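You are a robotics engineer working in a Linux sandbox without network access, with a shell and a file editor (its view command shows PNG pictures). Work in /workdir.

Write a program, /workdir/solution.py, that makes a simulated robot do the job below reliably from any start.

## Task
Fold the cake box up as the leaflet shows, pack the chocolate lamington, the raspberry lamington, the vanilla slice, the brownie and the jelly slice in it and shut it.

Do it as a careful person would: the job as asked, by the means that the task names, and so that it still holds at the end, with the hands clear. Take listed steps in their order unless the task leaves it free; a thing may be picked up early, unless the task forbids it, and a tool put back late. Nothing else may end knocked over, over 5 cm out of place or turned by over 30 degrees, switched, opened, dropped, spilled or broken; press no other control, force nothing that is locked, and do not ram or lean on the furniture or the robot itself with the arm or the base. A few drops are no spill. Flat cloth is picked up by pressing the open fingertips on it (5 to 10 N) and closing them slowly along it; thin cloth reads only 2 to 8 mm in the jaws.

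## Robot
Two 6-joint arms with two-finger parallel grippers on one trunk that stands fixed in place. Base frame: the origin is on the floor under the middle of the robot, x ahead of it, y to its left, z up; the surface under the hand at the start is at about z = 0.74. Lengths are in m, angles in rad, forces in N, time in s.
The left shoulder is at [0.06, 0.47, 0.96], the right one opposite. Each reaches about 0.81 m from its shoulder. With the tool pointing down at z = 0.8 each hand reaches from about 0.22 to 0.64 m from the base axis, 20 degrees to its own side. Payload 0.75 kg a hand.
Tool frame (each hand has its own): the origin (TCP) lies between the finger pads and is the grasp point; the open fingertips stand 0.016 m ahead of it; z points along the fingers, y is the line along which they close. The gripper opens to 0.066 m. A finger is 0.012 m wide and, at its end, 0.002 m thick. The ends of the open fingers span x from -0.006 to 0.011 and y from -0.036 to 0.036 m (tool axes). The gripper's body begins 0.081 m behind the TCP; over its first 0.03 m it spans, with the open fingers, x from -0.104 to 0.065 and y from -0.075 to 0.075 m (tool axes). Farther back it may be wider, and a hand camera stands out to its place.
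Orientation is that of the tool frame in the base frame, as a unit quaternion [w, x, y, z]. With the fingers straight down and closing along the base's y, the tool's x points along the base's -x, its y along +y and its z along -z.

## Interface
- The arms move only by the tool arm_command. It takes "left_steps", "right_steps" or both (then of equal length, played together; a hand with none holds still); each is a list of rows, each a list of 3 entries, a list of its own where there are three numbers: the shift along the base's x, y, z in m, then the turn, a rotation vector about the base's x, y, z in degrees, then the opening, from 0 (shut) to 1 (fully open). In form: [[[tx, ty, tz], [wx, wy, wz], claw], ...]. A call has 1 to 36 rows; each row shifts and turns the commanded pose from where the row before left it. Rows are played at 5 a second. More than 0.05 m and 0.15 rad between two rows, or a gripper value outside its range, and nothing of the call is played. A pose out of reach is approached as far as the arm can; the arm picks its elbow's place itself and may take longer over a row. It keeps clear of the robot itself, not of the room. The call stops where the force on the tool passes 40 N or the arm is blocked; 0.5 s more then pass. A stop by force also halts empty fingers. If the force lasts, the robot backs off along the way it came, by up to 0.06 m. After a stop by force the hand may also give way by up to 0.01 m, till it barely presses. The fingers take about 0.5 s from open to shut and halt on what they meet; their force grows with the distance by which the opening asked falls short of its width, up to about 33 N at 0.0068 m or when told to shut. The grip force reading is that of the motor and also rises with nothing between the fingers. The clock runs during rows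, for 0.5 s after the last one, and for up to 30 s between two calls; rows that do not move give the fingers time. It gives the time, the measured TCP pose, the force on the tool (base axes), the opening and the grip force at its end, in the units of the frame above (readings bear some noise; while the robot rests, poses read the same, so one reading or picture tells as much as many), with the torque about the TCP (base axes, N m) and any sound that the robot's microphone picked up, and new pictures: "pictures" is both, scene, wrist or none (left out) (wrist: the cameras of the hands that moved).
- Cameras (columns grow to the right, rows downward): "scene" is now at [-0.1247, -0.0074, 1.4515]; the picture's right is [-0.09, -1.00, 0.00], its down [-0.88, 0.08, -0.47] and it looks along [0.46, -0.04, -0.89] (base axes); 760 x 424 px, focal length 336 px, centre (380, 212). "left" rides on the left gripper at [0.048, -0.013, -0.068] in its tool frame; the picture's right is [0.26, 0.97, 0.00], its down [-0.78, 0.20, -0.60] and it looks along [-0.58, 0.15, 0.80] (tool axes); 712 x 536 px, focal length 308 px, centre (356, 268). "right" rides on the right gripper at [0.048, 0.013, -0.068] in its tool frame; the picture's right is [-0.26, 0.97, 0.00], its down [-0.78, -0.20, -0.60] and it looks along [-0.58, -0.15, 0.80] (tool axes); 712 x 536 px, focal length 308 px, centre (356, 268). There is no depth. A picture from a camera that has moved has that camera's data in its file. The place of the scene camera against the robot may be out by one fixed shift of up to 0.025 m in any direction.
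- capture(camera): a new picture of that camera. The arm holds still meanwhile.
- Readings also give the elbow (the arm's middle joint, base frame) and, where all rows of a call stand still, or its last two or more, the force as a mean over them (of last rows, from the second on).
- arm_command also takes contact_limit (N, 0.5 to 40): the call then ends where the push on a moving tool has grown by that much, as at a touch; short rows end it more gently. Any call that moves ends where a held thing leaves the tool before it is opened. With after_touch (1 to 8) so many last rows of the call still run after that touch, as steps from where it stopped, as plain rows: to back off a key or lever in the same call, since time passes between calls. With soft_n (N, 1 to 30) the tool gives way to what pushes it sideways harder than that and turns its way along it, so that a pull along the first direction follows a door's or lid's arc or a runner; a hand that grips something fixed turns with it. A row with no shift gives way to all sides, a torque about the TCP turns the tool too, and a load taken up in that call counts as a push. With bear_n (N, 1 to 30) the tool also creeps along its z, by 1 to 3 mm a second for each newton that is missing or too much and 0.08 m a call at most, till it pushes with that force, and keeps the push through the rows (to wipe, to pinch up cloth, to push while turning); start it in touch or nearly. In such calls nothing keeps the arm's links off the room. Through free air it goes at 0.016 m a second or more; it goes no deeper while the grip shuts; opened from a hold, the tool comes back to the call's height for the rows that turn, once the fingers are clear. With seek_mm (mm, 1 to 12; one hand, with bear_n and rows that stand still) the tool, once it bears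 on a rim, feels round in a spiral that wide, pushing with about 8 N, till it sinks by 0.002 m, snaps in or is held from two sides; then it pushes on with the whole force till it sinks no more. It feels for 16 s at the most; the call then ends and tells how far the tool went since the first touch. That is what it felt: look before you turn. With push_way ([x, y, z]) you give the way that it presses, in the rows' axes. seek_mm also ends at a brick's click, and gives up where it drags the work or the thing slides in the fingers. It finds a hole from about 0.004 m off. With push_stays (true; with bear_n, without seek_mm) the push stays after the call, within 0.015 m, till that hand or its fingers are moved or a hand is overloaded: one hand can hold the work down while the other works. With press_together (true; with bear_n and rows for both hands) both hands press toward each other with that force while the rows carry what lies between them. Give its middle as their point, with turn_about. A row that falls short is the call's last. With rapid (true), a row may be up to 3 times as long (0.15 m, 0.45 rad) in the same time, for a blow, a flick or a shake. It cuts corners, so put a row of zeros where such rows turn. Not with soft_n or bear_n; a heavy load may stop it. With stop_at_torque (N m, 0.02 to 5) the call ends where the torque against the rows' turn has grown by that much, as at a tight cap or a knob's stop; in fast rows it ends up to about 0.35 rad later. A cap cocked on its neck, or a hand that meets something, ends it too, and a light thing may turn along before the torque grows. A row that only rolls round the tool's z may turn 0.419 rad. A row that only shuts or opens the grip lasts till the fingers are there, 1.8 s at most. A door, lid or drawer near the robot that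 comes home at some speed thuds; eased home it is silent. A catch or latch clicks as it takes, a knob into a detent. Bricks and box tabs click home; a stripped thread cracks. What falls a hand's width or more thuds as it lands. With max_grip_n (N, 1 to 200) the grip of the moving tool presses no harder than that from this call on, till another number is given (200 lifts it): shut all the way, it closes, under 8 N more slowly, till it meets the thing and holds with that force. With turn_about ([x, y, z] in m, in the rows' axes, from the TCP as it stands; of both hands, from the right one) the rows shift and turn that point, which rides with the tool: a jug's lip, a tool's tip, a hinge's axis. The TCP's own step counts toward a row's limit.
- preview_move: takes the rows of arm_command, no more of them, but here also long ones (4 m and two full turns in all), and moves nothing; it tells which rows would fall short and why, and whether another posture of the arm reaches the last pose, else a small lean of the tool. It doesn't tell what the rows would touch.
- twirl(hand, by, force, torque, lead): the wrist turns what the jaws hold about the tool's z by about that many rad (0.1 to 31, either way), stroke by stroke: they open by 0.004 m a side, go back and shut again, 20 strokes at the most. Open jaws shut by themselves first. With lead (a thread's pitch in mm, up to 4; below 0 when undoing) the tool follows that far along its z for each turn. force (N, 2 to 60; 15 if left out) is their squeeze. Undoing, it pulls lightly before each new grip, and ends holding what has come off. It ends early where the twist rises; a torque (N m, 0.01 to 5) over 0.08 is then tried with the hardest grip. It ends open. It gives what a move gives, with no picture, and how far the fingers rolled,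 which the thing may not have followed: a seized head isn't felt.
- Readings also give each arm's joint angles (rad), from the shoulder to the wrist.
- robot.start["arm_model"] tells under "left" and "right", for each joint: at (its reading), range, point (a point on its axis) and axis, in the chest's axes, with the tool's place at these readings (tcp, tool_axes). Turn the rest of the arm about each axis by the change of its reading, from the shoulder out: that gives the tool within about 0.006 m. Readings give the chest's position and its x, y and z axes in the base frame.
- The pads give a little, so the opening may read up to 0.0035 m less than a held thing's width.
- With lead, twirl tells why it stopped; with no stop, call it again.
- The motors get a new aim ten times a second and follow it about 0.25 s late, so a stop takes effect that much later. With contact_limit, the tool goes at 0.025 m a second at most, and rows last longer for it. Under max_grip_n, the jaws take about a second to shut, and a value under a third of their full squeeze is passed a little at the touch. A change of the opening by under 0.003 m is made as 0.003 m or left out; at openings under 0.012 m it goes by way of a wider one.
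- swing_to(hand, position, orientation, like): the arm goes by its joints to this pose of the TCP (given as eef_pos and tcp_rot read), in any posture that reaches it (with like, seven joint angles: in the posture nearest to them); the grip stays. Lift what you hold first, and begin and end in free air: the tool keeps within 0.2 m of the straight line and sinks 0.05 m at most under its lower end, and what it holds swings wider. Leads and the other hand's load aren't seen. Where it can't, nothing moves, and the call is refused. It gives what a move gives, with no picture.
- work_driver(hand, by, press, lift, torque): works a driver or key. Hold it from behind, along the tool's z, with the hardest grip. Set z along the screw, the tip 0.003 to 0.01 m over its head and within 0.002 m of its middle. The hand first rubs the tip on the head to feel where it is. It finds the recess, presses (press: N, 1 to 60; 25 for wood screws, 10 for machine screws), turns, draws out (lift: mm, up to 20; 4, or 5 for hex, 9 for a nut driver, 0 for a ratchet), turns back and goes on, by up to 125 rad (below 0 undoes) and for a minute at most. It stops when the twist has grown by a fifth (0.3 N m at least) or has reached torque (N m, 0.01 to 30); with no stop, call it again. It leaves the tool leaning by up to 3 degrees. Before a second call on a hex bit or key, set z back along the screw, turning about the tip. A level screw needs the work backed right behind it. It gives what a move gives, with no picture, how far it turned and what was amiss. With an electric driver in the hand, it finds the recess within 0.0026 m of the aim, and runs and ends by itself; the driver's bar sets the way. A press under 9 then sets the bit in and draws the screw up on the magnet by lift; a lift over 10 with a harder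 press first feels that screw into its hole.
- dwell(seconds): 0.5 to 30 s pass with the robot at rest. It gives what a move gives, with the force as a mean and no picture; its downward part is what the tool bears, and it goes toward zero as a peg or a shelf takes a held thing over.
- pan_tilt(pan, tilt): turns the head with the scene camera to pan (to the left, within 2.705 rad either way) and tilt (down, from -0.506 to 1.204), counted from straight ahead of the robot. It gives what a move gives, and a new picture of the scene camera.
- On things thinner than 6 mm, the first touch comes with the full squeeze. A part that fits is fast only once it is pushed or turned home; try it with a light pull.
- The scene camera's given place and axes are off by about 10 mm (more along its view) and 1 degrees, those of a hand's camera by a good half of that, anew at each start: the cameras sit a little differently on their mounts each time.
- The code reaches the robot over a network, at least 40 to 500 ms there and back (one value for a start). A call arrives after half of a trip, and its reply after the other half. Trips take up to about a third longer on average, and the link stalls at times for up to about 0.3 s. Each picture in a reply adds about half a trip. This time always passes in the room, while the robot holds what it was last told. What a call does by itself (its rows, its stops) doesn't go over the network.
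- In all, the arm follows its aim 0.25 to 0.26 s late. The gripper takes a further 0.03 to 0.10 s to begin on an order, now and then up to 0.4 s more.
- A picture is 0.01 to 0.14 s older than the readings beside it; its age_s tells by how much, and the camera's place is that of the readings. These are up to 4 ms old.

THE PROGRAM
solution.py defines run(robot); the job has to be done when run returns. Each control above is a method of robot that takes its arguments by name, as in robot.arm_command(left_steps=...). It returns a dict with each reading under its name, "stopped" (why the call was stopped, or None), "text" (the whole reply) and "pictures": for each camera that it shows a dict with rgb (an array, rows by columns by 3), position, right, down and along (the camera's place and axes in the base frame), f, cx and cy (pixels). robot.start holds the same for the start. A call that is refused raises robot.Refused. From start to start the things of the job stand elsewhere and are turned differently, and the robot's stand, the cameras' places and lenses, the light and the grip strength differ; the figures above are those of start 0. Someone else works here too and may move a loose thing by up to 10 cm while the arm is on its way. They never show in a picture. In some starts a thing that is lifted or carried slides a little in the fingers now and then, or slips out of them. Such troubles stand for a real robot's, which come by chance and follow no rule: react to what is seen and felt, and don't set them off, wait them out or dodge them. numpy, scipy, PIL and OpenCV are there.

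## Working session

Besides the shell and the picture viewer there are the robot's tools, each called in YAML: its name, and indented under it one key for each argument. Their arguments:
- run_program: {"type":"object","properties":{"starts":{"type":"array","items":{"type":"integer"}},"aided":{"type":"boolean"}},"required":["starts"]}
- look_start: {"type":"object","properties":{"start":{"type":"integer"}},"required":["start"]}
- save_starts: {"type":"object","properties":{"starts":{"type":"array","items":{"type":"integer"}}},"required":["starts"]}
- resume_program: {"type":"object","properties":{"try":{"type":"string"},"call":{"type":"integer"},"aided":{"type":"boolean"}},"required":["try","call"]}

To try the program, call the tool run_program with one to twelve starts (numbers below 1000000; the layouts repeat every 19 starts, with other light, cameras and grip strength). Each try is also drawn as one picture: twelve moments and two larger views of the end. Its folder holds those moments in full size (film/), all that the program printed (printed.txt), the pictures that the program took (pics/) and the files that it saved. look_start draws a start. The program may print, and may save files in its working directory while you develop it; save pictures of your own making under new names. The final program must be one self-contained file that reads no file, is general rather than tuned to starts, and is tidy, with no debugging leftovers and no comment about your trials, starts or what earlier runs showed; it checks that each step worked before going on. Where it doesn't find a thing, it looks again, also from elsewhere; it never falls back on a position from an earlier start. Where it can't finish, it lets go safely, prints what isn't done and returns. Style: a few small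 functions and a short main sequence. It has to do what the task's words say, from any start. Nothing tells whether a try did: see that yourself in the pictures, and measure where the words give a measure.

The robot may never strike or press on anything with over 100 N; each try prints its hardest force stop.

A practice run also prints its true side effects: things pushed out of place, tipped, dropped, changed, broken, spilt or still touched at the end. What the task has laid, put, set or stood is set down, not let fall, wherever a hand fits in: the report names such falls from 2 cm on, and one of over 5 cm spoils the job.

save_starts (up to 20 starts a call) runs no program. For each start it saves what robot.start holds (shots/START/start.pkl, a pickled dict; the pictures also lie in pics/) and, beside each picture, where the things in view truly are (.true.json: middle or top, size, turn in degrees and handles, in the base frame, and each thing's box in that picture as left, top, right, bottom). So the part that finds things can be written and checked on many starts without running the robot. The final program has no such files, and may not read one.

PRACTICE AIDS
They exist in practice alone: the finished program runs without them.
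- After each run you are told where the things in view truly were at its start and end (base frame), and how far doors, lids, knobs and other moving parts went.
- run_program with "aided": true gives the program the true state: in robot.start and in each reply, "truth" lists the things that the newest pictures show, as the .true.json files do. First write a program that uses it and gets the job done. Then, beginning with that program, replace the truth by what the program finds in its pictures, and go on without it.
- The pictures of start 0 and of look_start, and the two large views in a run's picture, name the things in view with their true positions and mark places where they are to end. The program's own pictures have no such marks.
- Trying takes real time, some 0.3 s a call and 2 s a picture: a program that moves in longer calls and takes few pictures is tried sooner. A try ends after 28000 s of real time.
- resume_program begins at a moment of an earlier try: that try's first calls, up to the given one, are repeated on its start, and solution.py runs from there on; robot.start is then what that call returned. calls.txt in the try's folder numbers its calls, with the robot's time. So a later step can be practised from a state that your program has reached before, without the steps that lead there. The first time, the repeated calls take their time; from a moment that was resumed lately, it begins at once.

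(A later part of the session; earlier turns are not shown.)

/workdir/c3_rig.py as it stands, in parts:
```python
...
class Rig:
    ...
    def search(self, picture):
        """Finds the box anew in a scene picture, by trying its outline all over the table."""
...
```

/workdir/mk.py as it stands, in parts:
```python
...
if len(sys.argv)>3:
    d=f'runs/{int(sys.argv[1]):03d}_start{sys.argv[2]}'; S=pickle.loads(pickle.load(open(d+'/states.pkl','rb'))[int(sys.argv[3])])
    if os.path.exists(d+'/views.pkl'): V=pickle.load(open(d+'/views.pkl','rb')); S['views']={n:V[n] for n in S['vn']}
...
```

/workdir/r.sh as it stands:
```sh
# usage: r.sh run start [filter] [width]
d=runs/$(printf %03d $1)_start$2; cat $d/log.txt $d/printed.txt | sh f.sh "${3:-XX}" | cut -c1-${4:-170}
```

run_program:
  starts: [1,3,5,10,13,15,17,18]
  aided: true

```text
start 1: the program ran to its end; ended at 1745 s after 953 calls; force stops 5, the hardest at 47 N; side effects: cake board was pushed out of place; picture: runs/060_start1/film.png
truly, at the start (base frame, m): cake box middle [0.421, 0.373, 0.741], turned 8.0 degrees; chocolate lamington middle [0.385, -0.116, 0.764], turned -11.0 degrees; cake box inside top [0.42, 0.375, 0.743], turned 8.0 degrees; raspberry lamington middle [0.46, -0.13, 0.764], turned -11.0 degrees; vanilla slice middle [0.4, -0.032, 0.763], turned -11.0 degrees; brownie middle [0.476, -0.047, 0.762], turned -11.0 degrees; jelly slice middle [0.439, 0.052, 0.763], turned -11.0 degrees; cake box left front ear middle [0.321, 0.235, 0.741], turned to -0.0 degrees (shut 90.0, open 0.0); cake box wall top middle [0.442, 0.222, 0.741], turned to -0.0 degrees (shut 90.0, open 0.0); cake box front wall middle [0.438, 0.251, 0.741], turned to -0.0 degrees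 (shut 90.0, open 0.0); cake box inner wall middle [0.447, 0.193, 0.741], turned to -0.0 degrees (shut 90.0, open 0.0); cake box left side middle [0.304, 0.357, 0.741], turned to 0.0 degrees (shut 90.0, open 0.0); cake box right front ear middle [0.555, 0.269, 0.741], turned to -0.0 degrees (shut 90.0, open 0.0); cake box right side middle [0.538, 0.39, 0.741], turned to 0.0 degrees (shut 90.0, open 0.0); cake board middle [0.438, -0.039, 0.745], turned -11.0 degrees; cake box left back ear middle [0.286, 0.478, 0.741], turned to 0.0 degrees (shut 90.0, open 0.0)
truly, at the end (base frame, m): cake box middle [0.373, 0.147, 0.741], turned -3.0 degrees; chocolate lamington middle [0.34, 0.116, 0.757], turned 178.0 degrees; cake box inside top [0.373, 0.149, 0.743], turned -3.0 degrees; raspberry lamington middle [0.403, 0.111, 0.757], turned -2.0 degrees; vanilla slice middle [0.379, 0.179, 0.756], turned 3.0 degrees; brownie middle [0.422, 0.177, 0.755], turned 178.0 degrees; jelly slice middle [0.324, 0.178, 0.756], turned 179.0 degrees; cake box wall top middle [0.369, 0.054, 0.795], turned to 78.9 degrees (shut 90.0, open 0.0); cake box left side middle [0.281, 0.151, 0.768], turned to 88.5 degrees (shut 90.0, open 0.0); cake box inner wall middle [0.369, 0.057, 0.77], turned to 100.2 degrees (shut 90.0, open 0.0); cake box left back ear middle [0.315, 0.245, 0.769], turned to 87.1 degrees (shut 90.0, open 0.0); cake box front wall middle [0.369, 0.05, 0.768], turned to 89.6 degrees (shut 90.0, open 0.0); cake box left front ear middle [0.306, 0.057, 0.769], turned to 89.9 degrees (shut 90.0, open 0.0); cake box right side middle [0.465, 0.143, 0.768], turned to 88.5 degrees (shut 90.0, open 0.0); cake box right back ear middle [0.441, 0.24, 0.769], turned to 83.7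 degrees (shut 90.0, open 0.0); cake box back wall middle [0.379, 0.268, 0.752], turned to 22.3 degrees (shut 90.0, open 0.0)
truly, parts that move: cake box left front ear turns from 90 (shut) to 0 (open) degrees: -0 at the start, -23.1 to 140.6 on the way, 89.9 at the end; cake box wall top turns from 90 (shut) to 0 (open) degrees: -0 at the start, -0 to 97.3 on the way, 78.9 at the end; cake box front wall turns from 90 (shut) to 0 (open) degrees: -0 at the start, -3.2 to 92.8 on the way, 89.6 at the end; cake box inner wall turns from 90 (shut) to 0 (open) degrees: -0 at the start, -0 to 108 on the way, 100.2 at the end; cake box left side turns from 90 (shut) to 0 (open) degrees: 0 at the start, -0.1 to 144.4 on the way, 88.5 at the end; cake box right front ear turns from 90 (shut) to 0 (open) degrees: -0 at the start, -20.7 to 134.8 on the way, 89.6 at the end; cake box right side turns from 90 (shut) to 0 (open) degrees: 0 at the start, -0.1 to 144.8 on the way, 88.5 at the end; cake box left back ear turns from 90 (shut) to 0 (open) degrees: 0 at the start, -22.9 to 147.2 on the way, 87.1 at the end
03:36:58
FAILED the lid is not shut
RS=88 LS=88 RFE=90 LFE=90 RBE=84 LBE=87 FW=90 WT=79 IW=100 BW=22 LID=-2 FL=65 RW=99 LW=101 real 2316 cpu 89 calls 953

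start 3: the program ran to its end; ended at 689 s after 417 calls; force stops 2, the hardest at 48 N; side effects: none; picture: runs/060_start3/film.png
truly, at the start (base frame, m): cake box middle [0.312, 0.204, 0.741], turned 21.0 degrees; chocolate lamington middle [0.422, -0.195, 0.764], turned 139.0 degrees; cake box inside top [0.311, 0.205, 0.743], turned 21.0 degrees; raspberry lamington middle [0.363, -0.145, 0.764], turned 139.0 degrees; vanilla slice middle [0.367, -0.259, 0.763], turned 139.0 degrees; brownie middle [0.308, -0.209, 0.762], turned 139.0 degrees; jelly slice middle [0.291, -0.313, 0.763], turned 139.0 degrees; cake board middle [0.338, -0.235, 0.745], turned 139.0 degrees; cake box wall top middle [0.366, 0.061, 0.741], turned to -0.0 degrees (shut 90.0, open 0.0); cake box front wall middle [0.356, 0.089, 0.741], turned to -0.0 degrees (shut 90.0, open 0.0); cake box inner wall middle [0.377, 0.033, 0.741], turned to -0.0 degrees (shut 90.0, open 0.0); cake box left front ear middle [0.245, 0.047, 0.741], turned to -0.0 degrees (shut 90.0, open 0.0); cake box right front ear middle [0.466, 0.131, 0.741], turned to -0.0 degrees (shut 90.0, open 0.0); cake box left side middle [0.201, 0.162, 0.741], turned to 0.0 degrees (shut 90.0, open 0.0); cake box right side middle [0.422, 0.246, 0.741], turned to 0.0 degrees (shut 90.0, open 0.0); leaflet middle [0.662, 0.043, 0.873], turned -103.0 degrees
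truly, at the end (base frame, m): cake box middle [0.377, 0.466, 0.742], turned 4.0 degrees; chocolate lamington middle [0.422, -0.195, 0.764], turned 139.0 degrees; cake box inside top [0.377, 0.468, 0.743], turned 4.0 degrees; raspberry lamington middle [0.363, -0.145, 0.764], turned 139.0 degrees; vanilla slice middle [0.367, -0.259, 0.763], turned 139.0 degrees; brownie middle [0.308, -0.209, 0.762], turned 139.0 degrees; jelly slice middle [0.291, -0.313, 0.763], turned 139.0 degrees; cake box inner wall middle [0.387, 0.334, 0.785], turned to 56.2 degrees (shut 90.0, open 0.0); cake box right front ear middle [0.451, 0.373, 0.772], turned to 79.7 degrees (shut 90.0, open 0.0); cake box left front ear middle [0.318, 0.363, 0.772], turned to 80.3 degrees (shut 90.0, open 0.0); cake box front wall middle [0.387, 0.345, 0.75], turned to 18.5 degrees (shut 90.0, open 0.0); cake box right side middle [0.472, 0.474, 0.768], turned to 81.5 degrees (shut 90.0, open 0.0); cake box left side middle [0.282, 0.459, 0.768], turned to 82.1 degrees (shut 90.0, open 0.0); cake box back wall middle [0.367, 0.589, 0.741], turned to -0.0 degrees (shut 90.0, open 0.0); cake box right back ear middle [0.463, 0.596, 0.768], turned to -0.9 degrees (shut 90.0, open 0.0); cake box left back ear middle [0.272, 0.581, 0.768], turned to -0.9 degrees (shut 90.0, open 0.0)
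truly, parts that move: cake box wall top turns from 90 (shut) to 0 (open) degrees: -0 at the start, -0 to 97 on the way, 43.2 at the end; cake box front wall turns from 90 (shut) to 0 (open) degrees: -0 at the start, -0.2 to 91.9 on the way, 18.5 at the end; cake box inner wall turns from 90 (shut) to 0 (open) degrees: -0 at the start, -0 to 109.8 on the way, 56.2 at the end; cake box left front ear turns from 90 (shut) to 0 (open) degrees: -0 at the start, -13.1 to 134.7 on the way, 80.3 at the end; cake box right front ear turns from 90 (shut) to 0 (open) degrees: -0 at the start, -11.5 to 133.7 on the way, 79.7 at the end; cake box left side turns from 90 (shut) to 0 (open) degrees: 0 at the start, -0.1 to 141.7 on the way, 82.1 at the end; cake box right side turns from 90 (shut) to 0 (open) degrees: 0 at the start, -0.1 to 140.9 on the way, 81.5 at the end; cake box right lid wing turns from 90 (shut) to 0 (open) degrees: 0 at the start, 0 to 0 on the way, 0 at the end
03:37:25
FAILED the front wall is not locked
RS=82 LS=82 RFE=80 LFE=80 FW=18 WT=43 IW=56 real 1095 cpu 28 calls 417

start 5: the program ran to its end; ended at 599 s after 313 calls; force stops 0; side effects: none; picture: runs/060_start5/film.png
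truly, at the start (base frame, m): cake box middle [0.461, 0.304, 0.741], turned -14.0 degrees; chocolate lamington middle [0.418, -0.237, 0.764], turned 27.0 degrees; cake box inside top [0.461, 0.306, 0.743], turned -14.0 degrees; raspberry lamington middle [0.486, -0.202, 0.764], turned 27.0 degrees; vanilla slice middle [0.379, -0.162, 0.763], turned 27.0 degrees; brownie middle [0.447, -0.126, 0.762], turned 27.0 degrees; jelly slice middle [0.358, -0.071, 0.763], turned 27.0 degrees; cake board middle [0.413, -0.144, 0.745], turned 27.0 degrees; cake box left front ear middle [0.316, 0.215, 0.741], turned to -0.0 degrees (shut 90.0, open 0.0); cake box inner wall middle [0.416, 0.128, 0.741], turned to -0.0 degrees (shut 90.0, open 0.0); cake box wall top middle [0.423, 0.156, 0.741], turned to -0.0 degrees (shut 90.0, open 0.0); cake box front wall middle [0.43, 0.185, 0.741], turned to -0.0 degrees (shut 90.0, open 0.0); cake box left side middle [0.347, 0.334, 0.741], turned to 0.0 degrees (shut 90.0, open 0.0); cake box right front ear middle [0.545, 0.156, 0.741], turned to -0.0 degrees (shut 90.0, open 0.0); cake box right side middle [0.575, 0.275, 0.741], turned to 0.0 degrees (shut 90.0, open 0.0)
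truly, at the end (base frame, m): cake box middle [0.372, 0.359, 0.742], turned 1.0 degrees; chocolate lamington middle [0.418, -0.237, 0.764], turned 27.0 degrees; cake box inside top [0.372, 0.36, 0.743], turned 1.0 degrees; raspberry lamington middle [0.486, -0.202, 0.764], turned 27.0 degrees; vanilla slice middle [0.379, -0.162, 0.763], turned 27.0 degrees; brownie middle [0.447, -0.126, 0.762], turned 27.0 degrees; jelly slice middle [0.358, -0.071, 0.763], turned 27.0 degrees; cake box right front ear middle [0.479, 0.238, 0.764], turned to 2.2 degrees (shut 90.0, open 0.0); cake box front wall middle [0.374, 0.236, 0.742], turned to 0.0 degrees (shut 90.0, open 0.0); cake box wall top middle [0.374, 0.206, 0.742], turned to 0.5 degrees (shut 90.0, open 0.0); cake box inner wall middle [0.375, 0.176, 0.742], turned to 0.7 degrees (shut 90.0, open 0.0); cake box right side middle [0.478, 0.36, 0.764], turned to 56.6 degrees (shut 90.0, open 0.0); cake box left front ear middle [0.279, 0.235, 0.768], turned to -0.9 degrees (shut 90.0, open 0.0); cake box left side middle [0.278, 0.357, 0.768], turned to 84.9 degrees (shut 90.0, open 0.0); cake box right back ear middle [0.476, 0.483, 0.764], turned to -0.0 degrees (shut 90.0, open 0.0); cake box back wall middle [0.37, 0.482, 0.742], turned to -0.0 degrees (shut 90.0, open 0.0)
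truly, parts that move: cake box left front ear turns from 90 (shut) to 0 (open) degrees: -0 at the start, -14.2 to -0 on the way, -0.9 at the end; cake box inner wall turns from 90 (shut) to 0 (open) degrees: -0 at the start, -0 to 1.4 on the way, 0.7 at the end; cake box wall top turns from 90 (shut) to 0 (open) degrees: -0 at the start, -0 to 1.3 on the way, 0.5 at the end; cake box front wall turns from 90 (shut) to 0 (open) degrees: -0 at the start, -3.8 to 0.9 on the way, 0 at the end; cake box left side turns from 90 (shut) to 0 (open) degrees: 0 at the start, -0.1 to 142.9 on the way, 84.9 at the end; cake box right front ear turns from 90 (shut) to 0 (open) degrees: -0 at the start, -5.2 to 34.9 on the way, 2.2 at the end; cake box right side turns from 90 (shut) to 0 (open) degrees: 0 at the start, -0.1 to 119 on the way, 56.6 at the end; cake box left lid wing turns from 90 (shut) to 0 (open) degrees: 0 at the start, 0 to 0.4 on the way, 0.3 at the end
03:37:24
FAILED the right front ear is not folded
RS=57 LS=85 RFE=2 LBE=-2 real 868 cpu 22 calls 313

start 10: the program ran to its end; ended at 1216 s after 560 calls; force stops 3, the hardest at 43 N; side effects: none; picture: runs/060_start10/film.png
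truly, at the start (base frame, m): cake box middle [0.409, 0.338, 0.741], turned 4.0 degrees; chocolate lamington middle [0.464, -0.157, 0.764], turned 58.0 degrees; cake box inside top [0.409, 0.34, 0.743], turned 4.0 degrees; raspberry lamington middle [0.505, -0.091, 0.764], turned 58.0 degrees; vanilla slice middle [0.392, -0.112, 0.763], turned 58.0 degrees; brownie middle [0.432, -0.047, 0.762], turned 58.0 degrees; jelly slice middle [0.327, -0.046, 0.763], turned 58.0 degrees; cake box front wall middle [0.418, 0.215, 0.741], turned to -0.0 degrees (shut 90.0, open 0.0); cake box wall top middle [0.42, 0.185, 0.741], turned to -0.0 degrees (shut 90.0, open 0.0); cake box left front ear middle [0.3, 0.207, 0.741], turned to -0.0 degrees (shut 90.0, open 0.0); cake box inner wall middle [0.423, 0.156, 0.741], turned to -0.0 degrees (shut 90.0, open 0.0); cake box left side middle [0.291, 0.329, 0.741], turned to 0.0 degrees (shut 90.0, open 0.0); cake box right front ear middle [0.536, 0.225, 0.741], turned to -0.0 degrees (shut 90.0, open 0.0); cake box right side middle [0.526, 0.347, 0.741], turned to 0.0 degrees (shut 90.0, open 0.0); cake board middle [0.412, -0.08, 0.745], turned 58.0 degrees; cake box back wall middle [0.399, 0.461, 0.741], turned to -0.0 degrees (shut 90.0, open 0.0)
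truly, at the end (base frame, m): cake box middle [0.345, 0.187, 0.741], turned 1.0 degrees; chocolate lamington middle [0.309, 0.149, 0.757], turned -1.0 degrees; cake box inside top [0.345, 0.188, 0.743], turned 1.0 degrees; raspberry lamington middle [0.505, -0.091, 0.764], turned 58.0 degrees; vanilla slice middle [0.392, -0.112, 0.763], turned 58.0 degrees; brownie middle [0.432, -0.047, 0.762], turned 58.0 degrees; jelly slice middle [0.327, -0.046, 0.763], turned 58.0 degrees; cake box lid flap middle [0.342, 0.504, 0.85], turned to 64.8 degrees (shut 90.0, open 0.0); cake box right lid wing middle [0.426, 0.415, 0.815], turned to 99.6 degrees (shut 90.0, open 0.0); cake box lid middle [0.343, 0.418, 0.795], turned to -1.5 degrees (shut 90.0, open 0.0); cake box left lid wing middle [0.26, 0.413, 0.815], turned to 100.7 degrees (shut 90.0, open 0.0); cake box back wall middle [0.344, 0.308, 0.752], turned to 22.6 degrees (shut 90.0, open 0.0); cake box right back ear middle [0.406, 0.283, 0.768], turned to 85.9 degrees (shut 90.0, open 0.0); cake box left back ear middle [0.282, 0.281, 0.768], turned to 86.3 degrees (shut 90.0, open 0.0)
truly, parts that move: cake box front wall turns from 90 (shut) to 0 (open) degrees: -0 at the start, -0.1 to 90.9 on the way, 89.6 at the end; cake box wall top turns from 90 (shut) to 0 (open) degrees: -0 at the start, -0 to 94.4 on the way, 77.3 at the end; cake box left front ear turns from 90 (shut) to 0 (open) degrees: -0 at the start, -20.2 to 133.6 on the way, 89.6 at the end; cake box inner wall turns from 90 (shut) to 0 (open) degrees: -0 at the start, -0 to 109.4 on the way, 101.7 at the end; cake box left side turns from 90 (shut) to 0 (open) degrees: 0 at the start, -0.1 to 144.8 on the way, 90.7 at the end; cake box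 right front ear turns from 90 (shut) to 0 (open) degrees: -0 at the start, -17.2 to 132.5 on the way, 89.6 at the end; cake box right side turns from 90 (shut) to 0 (open) degrees: 0 at the start, -0.1 to 143.5 on the way, 90 at the end; cake box back wall turns from 90 (shut) to 0 (open) degrees: -0 at the start, -5.2 to 86.9 on the way, 22.6 at the end
03:36:58
FAILED the chocolate lamington is not to be seen
RS=90 LS=91 RFE=90 LFE=90 RBE=86 LBE=86 FW=90 WT=77 IW=102 BW=23 FL=65 RW=100 LW=101 real 1697 cpu 47 calls 560

start 13: the program ran to its end; ended at 216 s after 113 calls; force stops 0; side effects: none; picture: runs/060_start13/film.png
truly, at the start (base frame, m): cake box middle [0.43, 0.323, 0.741], turned -15.0 degrees; chocolate lamington middle [0.491, -0.108, 0.764], turned 53.0 degrees; cake box inside top [0.43, 0.325, 0.743], turned -15.0 degrees; raspberry lamington middle [0.538, -0.046, 0.764], turned 53.0 degrees; vanilla slice middle [0.424, -0.056, 0.763], turned 53.0 degrees; brownie middle [0.47, 0.005, 0.762], turned 53.0 degrees; jelly slice middle [0.366, 0.017, 0.763], turned 53.0 degrees; cake box left side middle [0.315, 0.354, 0.741], turned to 0.0 degrees (shut 90.0, open 0.0); cake box front wall middle [0.398, 0.204, 0.741], turned to -0.0 degrees (shut 90.0, open 0.0); cake box left front ear middle [0.284, 0.236, 0.741], turned to -0.0 degrees (shut 90.0, open 0.0); cake box wall top middle [0.39, 0.175, 0.741], turned to -0.0 degrees (shut 90.0, open 0.0); cake box inner wall middle [0.382, 0.147, 0.741], turned to -0.0 degrees (shut 90.0, open 0.0); cake box back wall middle [0.461, 0.443, 0.741], turned to -0.0 degrees (shut 90.0, open 0.0); cake box right side middle [0.544, 0.293, 0.741], turned to 0.0 degrees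 (shut 90.0, open 0.0); cake box left back ear middle [0.347, 0.472, 0.741], turned to 0.0 degrees (shut 90.0, open 0.0); cake box right front ear middle [0.512, 0.175, 0.741], turned to -0.0 degrees (shut 90.0, open 0.0)
truly, at the end (base frame, m): cake box middle [0.399, 0.365, 0.742], turned -19.0 degrees; chocolate lamington middle [0.491, -0.108, 0.764], turned 53.0 degrees; cake box inside top [0.4, 0.366, 0.743], turned -19.0 degrees; raspberry lamington middle [0.538, -0.046, 0.764], turned 53.0 degrees; vanilla slice middle [0.424, -0.056, 0.763], turned 53.0 degrees; brownie middle [0.47, 0.005, 0.762], turned 53.0 degrees; jelly slice middle [0.366, 0.017, 0.763], turned 53.0 degrees; cake box right side middle [0.488, 0.335, 0.768], turned to 85.7 degrees (shut 90.0, open 0.0); cake box right front ear middle [0.45, 0.218, 0.768], turned to -1.9 degrees (shut 90.0, open 0.0); cake box front wall middle [0.36, 0.248, 0.742], turned to 0.5 degrees (shut 90.0, open 0.0); cake box back wall middle [0.438, 0.481, 0.742], turned to -0.0 degrees (shut 90.0, open 0.0); cake box wall top middle [0.35, 0.219, 0.742], turned to 1.0 degrees (shut 90.0, open 0.0); cake box left side middle [0.287, 0.402, 0.742], turned to 1.0 degrees (shut 90.0, open 0.0); cake box inner wall middle [0.341, 0.192, 0.743], turned to 1.3 degrees (shut 90.0, open 0.0); cake box left front ear middle [0.248, 0.286, 0.742], turned to 0.7 degrees (shut 90.0, open 0.0); cake box left back ear middle [0.326, 0.518, 0.742], turned to 0.7 degrees (shut 90.0, open 0.0)
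truly, parts that move: cake box left side turns from 90 (shut) to 0 (open) degrees: 0 at the start, 0 to 1.8 on the way, 1 at the end; cake box front wall turns from 90 (shut) to 0 (open) degrees: -0 at the start, -0.2 to 0.8 on the way, 0.5 at the end; cake box left front ear turns from 90 (shut) to 0 (open) degrees: -0 at the start, -0 to 0.7 on the way, 0.7 at the end; cake box wall top turns from 90 (shut) to 0 (open) degrees: -0 at the start, -0 to 1 on the way, 1 at the end; cake box inner wall turns from 90 (shut) to 0 (open) degrees: -0 at the start, -0 to 1.3 on the way, 1.3 at the end; cake box back wall turns from 90 (shut) to 0 (open) degrees: -0 at the start, -0 to 0.1 on the way, -0 at the end; cake box right side turns from 90 (shut) to 0 (open) degrees: 0 at the start, -0.1 to 143.5 on the way, 85.7 at the end; cake box left back ear turns from 90 (shut) to 0 (open) degrees: 0 at the start, 0 to 0.7 on the way, 0.7 at the end
03:37:26
FAILED the way of the left hand is blocked
RS=86 RFE=-2 RBE=-6 real 311 cpu 14 calls 113

start 15: the program ran to its end; ended at 1417 s after 740 calls; force stops 2, the hardest at 40 N; side effects: none; picture: runs/060_start15/film.png
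truly, at the start (base frame, m): cake box middle [0.375, 0.157, 0.741], turned 17.0 degrees; chocolate lamington middle [0.523, -0.331, 0.764], turned 12.0 degrees; cake box inside top [0.375, 0.159, 0.743], turned 17.0 degrees; raspberry lamington middle [0.599, -0.315, 0.764], turned 12.0 degrees; vanilla slice middle [0.506, -0.247, 0.763], turned 12.0 degrees; brownie middle [0.581, -0.231, 0.762], turned 12.0 degrees; jelly slice middle [0.51, -0.155, 0.763], turned 12.0 degrees; cake box left front ear middle [0.299, 0.005, 0.741], turned to -0.0 degrees (shut 90.0, open 0.0); cake box left side middle [0.262, 0.122, 0.741], turned to 0.0 degrees (shut 90.0, open 0.0); cake board middle [0.543, -0.24, 0.745], turned 12.0 degrees; cake box front wall middle [0.412, 0.039, 0.741], turned to -0.0 degrees (shut 90.0, open 0.0); cake box wall top middle [0.421, 0.011, 0.741], turned to -0.0 degrees (shut 90.0, open 0.0); cake box inner wall middle [0.43, -0.017, 0.741], turned to -0.0 degrees (shut 90.0, open 0.0); cake box left back ear middle [0.226, 0.239, 0.741], turned to 0.0 degrees (shut 90.0, open 0.0); cake box back wall middle [0.338, 0.275, 0.741], turned to -0.0 degrees (shut 90.0, open 0.0); cake box right front ear middle [0.524, 0.075, 0.741], turned to -0.0 degrees (shut 90.0, open 0.0)
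truly, at the end (base frame, m): cake box middle [0.356, 0.029, 0.741], turned -8.0 degrees; chocolate lamington middle [0.313, -0.005, 0.757], turned -9.0 degrees; cake box inside top [0.356, 0.031, 0.743], turned -8.0 degrees; raspberry lamington middle [0.379, -0.016, 0.757], turned -9.0 degrees; vanilla slice middle [0.367, 0.054, 0.756], turned 2.0 degrees; brownie middle [0.409, 0.045, 0.755], turned -10.0 degrees; jelly slice middle [0.309, 0.061, 0.756], turned -8.0 degrees; cake board middle [0.543, -0.24, 0.745], turned 12.0 degrees; cake box wall top middle [0.342, -0.064, 0.795], turned to 78.8 degrees (shut 90.0, open 0.0)
truly, parts that move: cake box left front ear turns from 90 (shut) to 0 (open) degrees: -0 at the start, -19.7 to 133 on the way, 89.9 at the end; cake box left side turns from 90 (shut) to 0 (open) degrees: 0 at the start, 0 to 143.1 on the way, 91.4 at the end; cake box front wall turns from 90 (shut) to 0 (open) degrees: -0 at the start, -0 to 91.9 on the way, 89.6 at the end; cake box wall top turns from 90 (shut) to 0 (open) degrees: -0 at the start, -0 to 96.5 on the way, 78.8 at the end; cake box inner wall turns from 90 (shut) to 0 (open) degrees: -0 at the start, -0 to 108.7 on the way, 100.3 at the end; cake box left back ear turns from 90 (shut) to 0 (open) degrees: 0 at the start, -19.3 to 145.7 on the way, 129.3 at the end; cake box back wall turns from 90 (shut) to 0 (open) degrees: -0 at the start, -3 to 90.5 on the way, 35.1 at the end; cake box right front ear turns from 90 (shut) to 0 (open) degrees: -0 at the start, -18.1 to 131.8 on the way, 89.6 at the end
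03:36:58
FAILED the box or the board is not to be seen
RS=91 LS=91 RFE=90 LFE=90 RBE=130 LBE=129 FW=90 WT=79 IW=100 BW=35 LID=106 FL=57 RW=136 LW=137 real 1988 cpu 44 calls 740

start 17: the program ran to its end; ended at 847 s after 431 calls; force stops 0; side effects: none; picture: runs/060_start17/film.png
truly, at the start (base frame, m): cake box middle [0.415, 0.272, 0.741], turned -11.0 degrees; chocolate lamington middle [0.443, -0.066, 0.764], turned -164.0 degrees; cake box inside top [0.415, 0.274, 0.743], turned -11.0 degrees; raspberry lamington middle [0.369, -0.087, 0.764], turned -164.0 degrees; vanilla slice middle [0.466, -0.147, 0.763], turned -164.0 degrees; brownie middle [0.392, -0.169, 0.762], turned -164.0 degrees; jelly slice middle [0.469, -0.24, 0.763], turned -164.0 degrees; cake box front wall middle [0.39, 0.151, 0.741], turned to -0.0 degrees (shut 90.0, open 0.0); cake box wall top middle [0.385, 0.122, 0.741], turned to -0.0 degrees (shut 90.0, open 0.0); cake box inner wall middle [0.379, 0.093, 0.741], turned to -0.0 degrees (shut 90.0, open 0.0); cake box left front ear middle [0.275, 0.175, 0.741], turned to -0.0 degrees (shut 90.0, open 0.0); cake box left side middle [0.299, 0.296, 0.741], turned to 0.0 degrees (shut 90.0, open 0.0); cake box right front ear middle [0.506, 0.129, 0.741], turned to -0.0 degrees (shut 90.0, open 0.0); cake box right side middle [0.531, 0.249, 0.741], turned to 0.0 degrees (shut 90.0, open 0.0); cake board middle [0.43, -0.158, 0.745], turned -164.0 degrees; cake box back wall middle [0.439, 0.393, 0.741], turned to -0.0 degrees (shut 90.0, open 0.0)
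truly, at the end (base frame, m): cake box middle [0.354, 0.56, 0.742], turned 3.0 degrees; chocolate lamington middle [0.443, -0.066, 0.764], turned -164.0 degrees; cake box inside top [0.354, 0.562, 0.743], turned 3.0 degrees; raspberry lamington middle [0.369, -0.087, 0.764], turned -164.0 degrees; vanilla slice middle [0.466, -0.147, 0.763], turned -164.0 degrees; brownie middle [0.392, -0.169, 0.762], turned -164.0 degrees; jelly slice middle [0.469, -0.24, 0.763], turned -164.0 degrees; cake box inner wall middle [0.361, 0.424, 0.798], turned to 25.6 degrees (shut 90.0, open 0.0); cake box wall top middle [0.362, 0.417, 0.77], turned to 53.3 degrees (shut 90.0, open 0.0); cake box front wall middle [0.36, 0.441, 0.754], turned to 28.2 degrees (shut 90.0, open 0.0); cake box right front ear middle [0.427, 0.463, 0.772], turned to 73.6 degrees (shut 90.0, open 0.0); cake box left front ear middle [0.293, 0.459, 0.771], turned to 81.0 degrees (shut 90.0, open 0.0); cake box right side middle [0.449, 0.566, 0.768], turned to 81.5 degrees (shut 90.0, open 0.0); cake box left side middle [0.259, 0.555, 0.768], turned to 82.7 degrees (shut 90.0, open 0.0); cake box back wall middle [0.347, 0.684, 0.742], turned to -0.1 degrees (shut 90.0, open 0.0); cake box right back ear middle [0.446, 0.688, 0.767], turned to -8.8 degrees (shut 90.0, open 0.0)
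truly, parts that move: cake box front wall turns from 90 (shut) to 0 (open) degrees: -0 at the start, -0.2 to 91.8 on the way, 28.2 at the end; cake box wall top turns from 90 (shut) to 0 (open) degrees: -0 at the start, -0 to 96.3 on the way, 53.3 at the end; cake box inner wall turns from 90 (shut) to 0 (open) degrees: -0 at the start, -0 to 108.3 on the way, 25.6 at the end; cake box left front ear turns from 90 (shut) to 0 (open) degrees: -0 at the start, -11.6 to 137.1 on the way, 81 at the end; cake box left side turns from 90 (shut) to 0 (open) degrees: 0 at the start, -0.3 to 140.3 on the way, 82.7 at the end; cake box right front ear turns from 90 (shut) to 0 (open) degrees: -0 at the start, -20.7 to 130.2 on the way, 73.6 at the end; cake box right side turns from 90 (shut) to 0 (open) degrees: 0 at the start, -0.1 to 145 on the way, 81.5 at the end; cake box back wall turns from 90 (shut) to 0 (open) degrees: -0 at the start, -5.3 to 1 on the way, -0.1 at the end
03:37:26
FAILED the front wall is not locked
RS=82 LS=83 RFE=74 LFE=81 RBE=-9 LBE=-2 FW=28 WT=53 IW=26 real 1248 cpu 25 calls 431

start 18: the program ran to its end; ended at 800 s after 478 calls; force stops 6, the hardest at 51 N; side effects: none; picture: runs/060_start18/film.png
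truly, at the start (base frame, m): cake box middle [0.5, 0.288, 0.741], turned 3.0 degrees; chocolate lamington middle [0.501, -0.148, 0.764], turned 76.0 degrees; cake box inside top [0.5, 0.29, 0.743], turned 3.0 degrees; raspberry lamington middle [0.52, -0.073, 0.764], turned 76.0 degrees; vanilla slice middle [0.419, -0.127, 0.763], turned 76.0 degrees; brownie middle [0.438, -0.052, 0.762], turned 76.0 degrees; jelly slice middle [0.337, -0.082, 0.763], turned 76.0 degrees; cake board middle [0.428, -0.09, 0.745], turned 76.0 degrees; cake box left front ear middle [0.387, 0.161, 0.741], turned to -0.0 degrees (shut 90.0, open 0.0); cake box left side middle [0.382, 0.283, 0.741], turned to 0.0 degrees (shut 90.0, open 0.0); cake box front wall middle [0.505, 0.165, 0.741], turned to -0.0 degrees (shut 90.0, open 0.0); cake box wall top middle [0.507, 0.135, 0.741], turned to -0.0 degrees (shut 90.0, open 0.0); cake box inner wall middle [0.508, 0.106, 0.741], turned to -0.0 degrees (shut 90.0, open 0.0); cake box left back ear middle [0.377, 0.406, 0.741], turned to 0.0 degrees (shut 90.0, open 0.0); cake box back wall middle [0.494, 0.412, 0.741], turned to -0.0 degrees (shut 90.0, open 0.0); cake box right front ear middle [0.623, 0.171, 0.741], turned to -0.0 degrees (shut 90.0, open 0.0)
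truly, at the end (base frame, m): cake box middle [0.385, 0.551, 0.742], turned -3.0 degrees; chocolate lamington middle [0.501, -0.148, 0.764], turned 76.0 degrees; cake box inside top [0.385, 0.553, 0.743], turned -3.0 degrees; raspberry lamington middle [0.52, -0.073, 0.764], turned 76.0 degrees; vanilla slice middle [0.419, -0.127, 0.763], turned 76.0 degrees; brownie middle [0.438, -0.052, 0.762], turned 76.0 degrees; jelly slice middle [0.337, -0.082, 0.763], turned 76.0 degrees; cake box inner wall middle [0.377, 0.417, 0.795], turned to 35.8 degrees (shut 90.0, open 0.0); cake box wall top middle [0.376, 0.406, 0.768], turned to 54.1 degrees (shut 90.0, open 0.0); cake box front wall middle [0.378, 0.431, 0.753], turned to 25.5 degrees (shut 90.0, open 0.0); cake box right front ear middle [0.445, 0.448, 0.771], turned to 77.5 degrees (shut 90.0, open 0.0); cake box left front ear middle [0.314, 0.457, 0.771], turned to 79.9 degrees (shut 90.0, open 0.0); cake box right side middle [0.48, 0.545, 0.768], turned to 82.6 degrees (shut 90.0, open 0.0); cake box left side middle [0.291, 0.557, 0.768], turned to 84.5 degrees (shut 90.0, open 0.0); cake box back wall middle [0.392, 0.674, 0.742], turned to -0.1 degrees (shut 90.0, open 0.0); cake box right back ear middle [0.487, 0.668, 0.768], turned to -0.8 degrees (shut 90.0, open 0.0)
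truly, parts that move: cake box left front ear turns from 90 (shut) to 0 (open) degrees: -0 at the start, -16.6 to 135.3 on the way, 79.9 at the end; cake box left side turns from 90 (shut) to 0 (open) degrees: 0 at the start, -0.1 to 142.1 on the way, 84.5 at the end; cake box front wall turns from 90 (shut) to 0 (open) degrees: -0 at the start, -3.5 to 91.9 on the way, 25.5 at the end; cake box wall top turns from 90 (shut) to 0 (open) degrees: -0 at the start, -0 to 96.4 on the way, 54.1 at the end; cake box inner wall turns from 90 (shut) to 0 (open) degrees: -0 at the start, -0.4 to 109.7 on the way, 35.8 at the end; cake box left back ear turns from 90 (shut) to 0 (open) degrees: 0 at the start, -17.1 to 34.5 on the way, -1.8 at the end; cake box back wall turns from 90 (shut) to 0 (open) degrees: -0 at the start, -3.1 to 0.3 on the way, -0.1 at the end; cake box right front ear turns from 90 (shut) to 0 (open) degrees: -0 at the start, -10.9 to 131.6 on the way, 77.5 at the end
03:36:58
FAILED the front wall is not locked
RS=83 LS=84 RFE=78 LFE=80 LBE=-2 FW=26 WT=54 IW=36 real 1255 cpu 37 calls 478
```

```bash
cd /workdir; cat > stp.py <<'E'
# usage: stp.py run start [pattern [nth]] : list of steps, or the log of a step
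import sys,re
d=f'runs/{int(sys.argv[1]):03d}_start{sys.argv[2]}'; s=open(d+'/log.txt').read().split('STEP ')[1:]
if len(sys.argv)==3: print(' | '.join(re.sub(r"[()',]|right |left |fold_|put_up_",lambda m:{'right ':'R','left ':'L'}.get(m.group(),''),p.split('\n')[0]).replace('  ',' ') for p in s))
else:
    P=[p for p in s if re.search(sys.argv[3],p.split('\n')[0])]
    if len(sys.argv)>4: P=[P[int(i)] for i in sys.argv[4].split(',')]
    for p in P:
        p=re.sub(r'\((row \d+): (the arm )?','(',p); p=re.sub(r' +',' ',p.replace(' )',')').replace('\n',' ¦')); print(p[:int(sys.argv[5]) if len(sys.argv)>5 else 9999])
E
for s in 1 3 5 10 13 15 17 18; do echo -n "$s: "; python3 stp.py 60 $s; done; for s in 10 3 17 18; do echo == $s; python3 stp.py 60 $s lock 0; done
```

```text
1: locate 1 | side Rside 6 | side Rside 93 | side Rside 181 | side Rside 245 | side Lside 293 | ear Rfront ear 369 | ear Lfront ear 387 | tip_over front wall 87 25 404 | tip_over front wall 87 25 435 | crease_top 457 | lock_front 476 | ear Rback ear 509 | ear Lback ear 526 | tip_over back wall 84 0 543 | flap Rlid wing 562 | flap lid flap 607 | flap Llid wing 629 | make_ready 669 | pack chocolate lamington 685 | pack raspberry lamington 717 | pack raspberry lamington 728 | pack vanilla slice 758 | pack vanilla slice 791 | pack brownie 801 | pack brownie 831 | pack jelly slice 863 | pack jelly slice 895 | shut 45 901 | shut 45 913 | shut 45 926 | shut 45 940
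3: locate 1 | side Rside 6 | side Lside 111 | ear Rfront ear 186 | ear Lfront ear 204 | tip_over front wall 87 25 223 | crease_top 259 | lock_front 280 | lock_front 320 | lock_front 358 | lock_front 386
5: locate 1 | side Rside 6 | side Lside 137 | ear Rfront ear 232 | ear Rfront ear 263 | ear Rfront ear 279 | ear Rfront ear 295
10: locate 1 | side Rside 6 | side Lside 108 | ear Rfront ear 174 | ear Lfront ear 206 | tip_over front wall 87 25 224 | square Rside 246 | crease_top 258 | lock_front 276 | ear Rback ear 311 | ear Lback ear 328 | tip_over back wall 84 0 345 | flap Rlid wing 380 | flap lid flap 426 | flap Llid wing 445 | make_ready 487 | pack chocolate lamington 501 | pack chocolate lamington 539 | pack chocolate lamington 547
13: locate 1 | side Rside 6 | side Lside 110
15: locate 1 | side Rside 6 | side Lside 111 | ear Rfront ear 185 | ear Lfront ear 217 | tip_over front wall 87 25 234 | square Rside 256 | crease_top 268 | lock_front 289 | ear Rback ear 322 | ear Lback ear 340 | tip_over back wall 84 0 358 | flap Rlid wing 384 | flap lid flap 416 | flap Llid wing 438 | make_ready 481 | pack chocolate lamington 496 | pack raspberry lamington 528 | pack vanilla slice 561 | pack brownie 588 | pack jelly slice 618 | shut 55 650 | shut 55 663 | shut 55 676 | shut 55 713
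17: locate 1 | side Rside 6 | side Lside 111 | side Lside 164 | ear Rfront ear 195 | ear Lfront ear 228 | tip_over front wall 87 25 245 | crease_top 266 | lock_front 287 | lock_front 326 | lock_front 364 | lock_front 394
18: locate 1 | side Rside 6 | side Rside 95 | side Lside 162 | ear Rfront ear 247 | ear Lfront ear 281 | tip_over front wall 87 25 298 | square Rside 319 | crease_top 331 | lock_front 352 | lock_front 391 | lock_front 424 | lock_front 451
== 10
lock_front () 276 ¦lock [280](-0,-171,104 w66 g0 F-2,1,-2 b-0,6,0 y2 RFE=82 FW=52) [281](2,-140,92 w65 g0 F3,-1,1 b-1,6,0 y1 FW=54 WT=62 IW=5) [282](2,-122,88 w66 g0 F0,-1,2 b-1,6,-1 y1 RFE=84 FW=66) [283](2,-103,82 w66 g0 F-2,-1,2 b-1,10,-1 y1 RFE=87 LFE=87 FW=78) [284](1,-87,76 w65 g0 F-1,0,3 b-2,17,-1 y1 RFE=93 LFE=90 FW=85) [285](2,-69,70 w66 g0 F-0,-0,4 b-1,29,-1 y1 RFE=98 LFE=95 FW=88 IW=8) [286](2,-52,66 w66 g0 F0,-1,4 b-2,44,-1 y1 RFE=100 LFE=97 FW=90) [287](1,-43,48 w62 g0 F-0,0,6 b-3,46,-1 y1 RS=86 LS=85 RFE=102 WT=67 IW=24) [288](2,-37,59 w60 g0 F1,-1,-2 b-2,52,0 y1 RFE=93 LFE=93 WT=64 IW=14) [289](0,-40,44 w60 g1 F3,0,6 b-3,52,-1 y1 RS=88 LS=88 RFE=89 LFE=89 FW=84 WT=80 IW=23) [290](-0,-38,54 w60 g0 F-1,0,-2 b-4,53,0 y1 WT=73 IW=16) [291](-0,-41,42 w60 g1 F2,0,6 b-4,52,-1 y1 FW=82 WT=85 IW=23) [292](-2,-45,36 w54 g2 F2,1,8 b-5,47,-1 y1 RS=90 LS=90 WT=81 IW=39) [293](-3,-52,29 w44 g1 F2,1,5 b-6,38,-1 y1 FW=85 WT=75 IW=58) [294](-4,-58,23 w31 g1 F2,-0,3 b-6,31,0 y1 FW=88 WT=89 IW=56) [295](-4,-65,22 w20 g6 F1,1,6 b-8,28,-1 y1 WT=94 IW=66) [296](-3,-71,22 w20 g31 F3,1,7 b-8,23,-1 y2) [297](-3,-71,22 w20 g32 F2,1,9 b-8,22,-1 y2 IW=68) [299](-5,-76,21 w18 g31 F0,-1,5 b-9,17,-1 y2 FW=90 WT=84 IW=80) [301](-6,-77,21 w17 g29 F1,1,4 b-10,18,-1 y2 WT=80 IW=86) [303](-6,-77,21 w14 g33 F1,-1,4 b-10,18,-1 y2 WT=72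 IW=98) [305](-6,-78,21 w8 g31 F1,-1,2 b-11,22,0 y2 WT=71 IW=109) [306] heard: click, click ¦ [306](-6,-79,20 w10 g33 F5,-4,7 b-11,22,-1 y2 WT=80 IW=101)judge 465: ¦ <311 s0.97 l0.99 b1,8 y0 RBE=-6~-4 LBE=-8~-7> ¦
== 3
lock_front () 280 ¦lock [285](2,-169,105 w66 g0 F4,-3,-3 b2,-7,0 y-1 LFE=81 FW=52 WT=39) [286](3,-139,95 w66 g0 F4,-3,0 b3,-6,0 y-1 RS=79 LS=81 FW=54 WT=58 IW=5) [287](3,-120,89 w66 g0 F1,-2,2 b3,-6,0 y-1 RFE=84 LFE=84 FW=67) [288](2,-101,81 w66 g0 F-3,1,2 b3,-2,-1 y-1 RFE=88 LFE=87 FW=80) [289](4,-86,77 w66 g0 F1,-1,3 b4,6,-1 y-1 RFE=95 LFE=94 FW=86) [290](4,-68,70 w66 g0 F1,-2,4 b5,15,-1 y-1 RFE=105 LFE=103 FW=92) [291](3,-50,66 w66 g0 F1,-1,4 b4,32,-1 y-1 RS=81 IW=7) [292](2,-43,51 w62 g0 F-4,2,11 b3,34,-1 y-1 RS=84 LS=83 WT=56 IW=33) [293](2,-34,53 w59 g0 F2,-1,-2 b3,42,-1 y-1 RFE=101 LFE=101 WT=61 IW=24) [294](2,-39,45 w59 g1 F2,1,7 b4,42,-1 y-1 RS=86 LS=86 RFE=94 LFE=94 FW=86 WT=69 IW=35) [295](-2,-35,48 w62 g0 F-0,-0,-1 b1,43,-1 y-1 FW=89 IW=25) [296](2,-40,43 w60 g2 F1,1,7 b3,41,-1 y-1 RFE=89 LFE=89 FW=85 WT=73 IW=34) [297](-0,-46,34 w54 g1 F3,1,6 b1,33,-1 y-1 RS=88 LS=88 FW=87 WT=84 IW=38) [298](-2,-52,29 w44 g2 F1,1,5 b1,26,-1 y-1 WT=93) [299](-2,-59,23 w33 g1 F3,1,5 b0,19,-1 y-1 RS=90 LS=90 WT=97 IW=49) [300] stopped in row 2 (left hand): the held thing left the tool; the commanded pose is now the measured one ¦ [301](-2,-65,22 w20 g21 F1,-0,12 b-0,14,-1 y-1 FW=89 IW=64) [302](0,-71,22 w20 g24 F2,2,13 b-0,9,-1 y-0) [303](0,-71,21 w20 g24 F2,3,13 b-0,9,-1 y-0) [305](-4,-79,20 w20 g22 F0,-0,6 b-3,1,-1 y-0 WT=90 IW=73) [307](-5,-79,20 w19 g24 F-0,0,3 b-4,1,0 y-1 WT=87 IW=77) [309](-6,-79,20 w19 g24 F0,-2,6 b-5,2,-1 y-1 WT=85 IW=79) [311](-6,-79,20 w18 g21 F1,-0,4 b-5,2,-1 y-0 WT=82 IW=84) [313](-6,-80,14 w25 g3 F4,-4,1 b-6,-1,-1 y-0 FW=90 IW=81) [314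] stopped in row 5 (left hand): the held thing left the tool; the commanded pose is now the measured one ¦ [314](-9,-75,15 w24 g2 F-2,1,-0 b-8,2,0 y-0 FW=88 IW=76) [315](-9,-79,13 w26 g13 F5,-3,1 b-8,2,0 y-0 RFE=92 LFE=92 FW=90 WT=79 IW=87)judge 335:56,52,56 194:79,79,100 246:57,54,73 302:57,58,39 171:53,42,-4 ¦ <320 s0.98 l0.99 b4,-5 y-1 RS=84~82 LS=84~86 RFE=83~83 LFE=83~86 FW=53~56 WT=55~52 IW=56~56> ¦
== 17
lock_front () 287 ¦lock [292](1,-170,103 w66 g0 F2,-2,-1 b-5,-1,0 y0 RFE=78 FW=51 WT=39) [293](4,-141,94 w66 g0 F3,-3,2 b-3,1,0 y0 FW=53 WT=58 IW=6) [294](3,-123,87 w66 g0 F0,-1,4 b-3,1,-1 y0 RFE=82 LFE=84 FW=66 WT=60) [295](3,-105,81 w66 g0 F0,-1,3 b-3,5,0 y0 RFE=86 LFE=87 FW=78) [296](2,-87,75 w66 g0 F-0,-0,3 b-4,13,-1 y0 RFE=98 LFE=94 FW=86 WT=58) [297](3,-70,69 w66 g0 F1,-2,4 b-3,23,-1 y1 RS=79 RFE=106 LFE=102 FW=92) [298](3,-52,65 w66 g0 F1,-1,3 b-4,39,-1 y1 IW=7) [299](2,-44,49 w62 g1 F-4,2,13 b-4,42,-1 y1 RS=84 LS=84 WT=56 IW=37) [300](2,-36,56 w59 g0 F5,-4,-2 b-4,49,-1 y1 RFE=94 LFE=95 FW=90 WT=58 IW=23) [301](2,-39,43 w59 g1 F3,0,7 b-5,50,0 y1 RS=86 LS=86 RFE=89 LFE=89 FW=85 WT=70 IW=38) [302](-2,-37,51 w59 g0 F2,-2,-2 b-8,51,-1 y0 WT=65 IW=27) [303](-0,-40,41 w59 g2 F1,1,7 b-6,50,-1 y0 WT=68 IW=43) [304](-2,-45,32 w54 g2 F3,1,6 b-7,44,-1 y0 RS=88 LS=88 FW=87 WT=81) [305](-3,-52,27 w44 g1 F1,-0,6 b-8,35,-1 y0 WT=90 IW=46) [306](-3,-56,21 w33 g1 F3,0,4 b-8,28,-1 y0 WT=95 IW=52) [307](-4,-69,21 w21 g5 F5,-3,-3 b-10,18,0 y0 RS=90 LS=90 FW=89 IW=64) [308](-4,-76,23 w20 g30 F5,-2,0 b-9,11,1 y0 IW=66) [309](-4,-76,24 w20 g30 F5,-1,1 b-9,11,1 y0) [311](-4,-76,24 w18 g30 F-2,1,2 b-9,12,0 y0 WT=87 IW=76) [313](-3,-76,24 w16 g32 F0,0,4 b-9,13,-1 y0 WT=78 IW=89) [315](-3,-76,24 w15 g30 F3,-2,5 b-9,13,-1 y0) [317](-3,-75,24 w13 g29 F0,-1,2 b-9,15,0 y0 LS=88 FW=90 WT=71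 IW=100) [319] stopped in row 3 (left hand): the held thing left the tool; the commanded pose is now the measured one ¦ [319](-3,-80,22 w20 g5 F-2,0,2 b-9,11,-1 y0 FW=89 WT=79 IW=89) [320](-4,-78,24 w19 g2 F-5,3,2 b-10,10,0 y0 IW=84) [321] stopped in row 3 (left hand): the held thing left the tool; the commanded pose is now the measured one ¦ [321](-4,-80,19 w19 g2 F-3,2,0 b-9,9,-1 y0 WT=81)judge 302:56,51,56 175:79,78,100 290:58,50,66 280:57,56,37 167:50,41,-5 ¦ <326 s0.98 l0.99 b-3,3 y1 RS=86~83 LS=84~88 RFE=85~82 LFE=83~85 RBE=-9~-5 FW=52~56 WT=53~51 IW=56~56> ¦
== 18
lock_front () 352 ¦lock [357](-0,-170,101 w66 g0 F-0,-0,-1 b4,6,0 y1 FW=52) [358](3,-141,92 w66 g0 F4,-3,-1 b6,8,-1 y1 LS=81 FW=56 WT=58 IW=5) [359](2,-121,86 w66 g0 F2,-1,1 b6,10,0 y1 RFE=84 LFE=84 FW=68 WT=60) [360](2,-102,80 w66 g0 F1,-2,4 b5,13,-1 y1 RFE=90 LFE=88 FW=81) [361](3,-84,73 w66 g0 F-2,1,4 b6,22,-1 y1 RFE=101 LFE=98 FW=88) [362](4,-66,68 w66 g0 F-1,-1,5 b7,33,-1 y1 RS=81 RFE=106 LFE=103 FW=92 IW=7) [363](4,-48,64 w66 g0 F1,-2,3 b6,50,-1 y1) [364](3,-42,49 w62 g1 F-0,-2,16 b6,51,-1 y1 RS=84 LS=84 WT=58 IW=35) [365](1,-34,54 w61 g0 F-0,-1,-2 b3,60,-1 y1 RFE=97 LFE=97 WT=61 IW=22) [366](3,-37,41 w62 g1 F1,2,6 b5,60,-1 y1 RS=87 LS=87 RFE=90 LFE=90 FW=86 WT=75 IW=35) [367](1,-35,51 w61 g0 F2,-1,-2 b3,61,0 y1 WT=70 IW=24) [368](0,-38,38 w59 g1 F2,2,6 b3,58,0 y1 WT=76 IW=39) [369](-1,-44,30 w53 g1 F2,1,6 b1,51,-1 y1 RS=89 LS=89 WT=89) [370](-2,-49,25 w44 g1 F2,1,6 b1,46,-1 y1 FW=88 IW=53) [371](-2,-56,21 w31 g2 F3,-0,6 b1,32,-1 y1 WT=94) [372](-1,-63,19 w22 g5 F3,2,10 b2,29,-1 y1 WT=96 IW=64) [373](-1,-72,19 w22 g22 F4,1,3 b2,20,-1 y1) [374](-1,-72,19 w22 g22 F5,0,3 b2,20,-1 y1) [376](-3,-77,19 w21 g21 F3,-2,0 b-0,16,-1 y1 WT=92 IW=70) [378](-3,-77,19 w20 g21 F4,-2,1 b-0,16,-1 y1 WT=89 IW=74) [380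](-3,-77,19 w19 g20 F4,-2,1 b-1,16,0 y2 WT=85 IW=80) [382](-3,-77,19 w18 g19 F5,-3,-1 b-1,16,-1 y2 WT=83 IW=82) [384](-4,-78,18 w25 g2 F5,-1,-0 b-1,16,0 y2 WT=81) [385] stopped in row 1 (left hand): the held thing left the tool; the commanded pose is now the measured one ¦ [385](-4,-77,18 w23 g4 F1,-1,0 b-1,17,0 y1 WT=83) [386](-0,-82,23 w28 g13 F1,-2,6 b2,17,-1 y2 FW=90 WT=72 IW=98)judge 235:54,54,57 27:93,79,100 176:73,61,81 182:51,51,34 180:47,55,0 ¦ <391 s0.96 l0.99 b5,8 y0 RS=84~84 LS=85~87 RFE=83~80 LFE=84~82 LBE=-2~7 FW=53~54 WT=54~54 IW=58~57 BW=-0~4 LID=0~-4 RW=1~4> ¦
```

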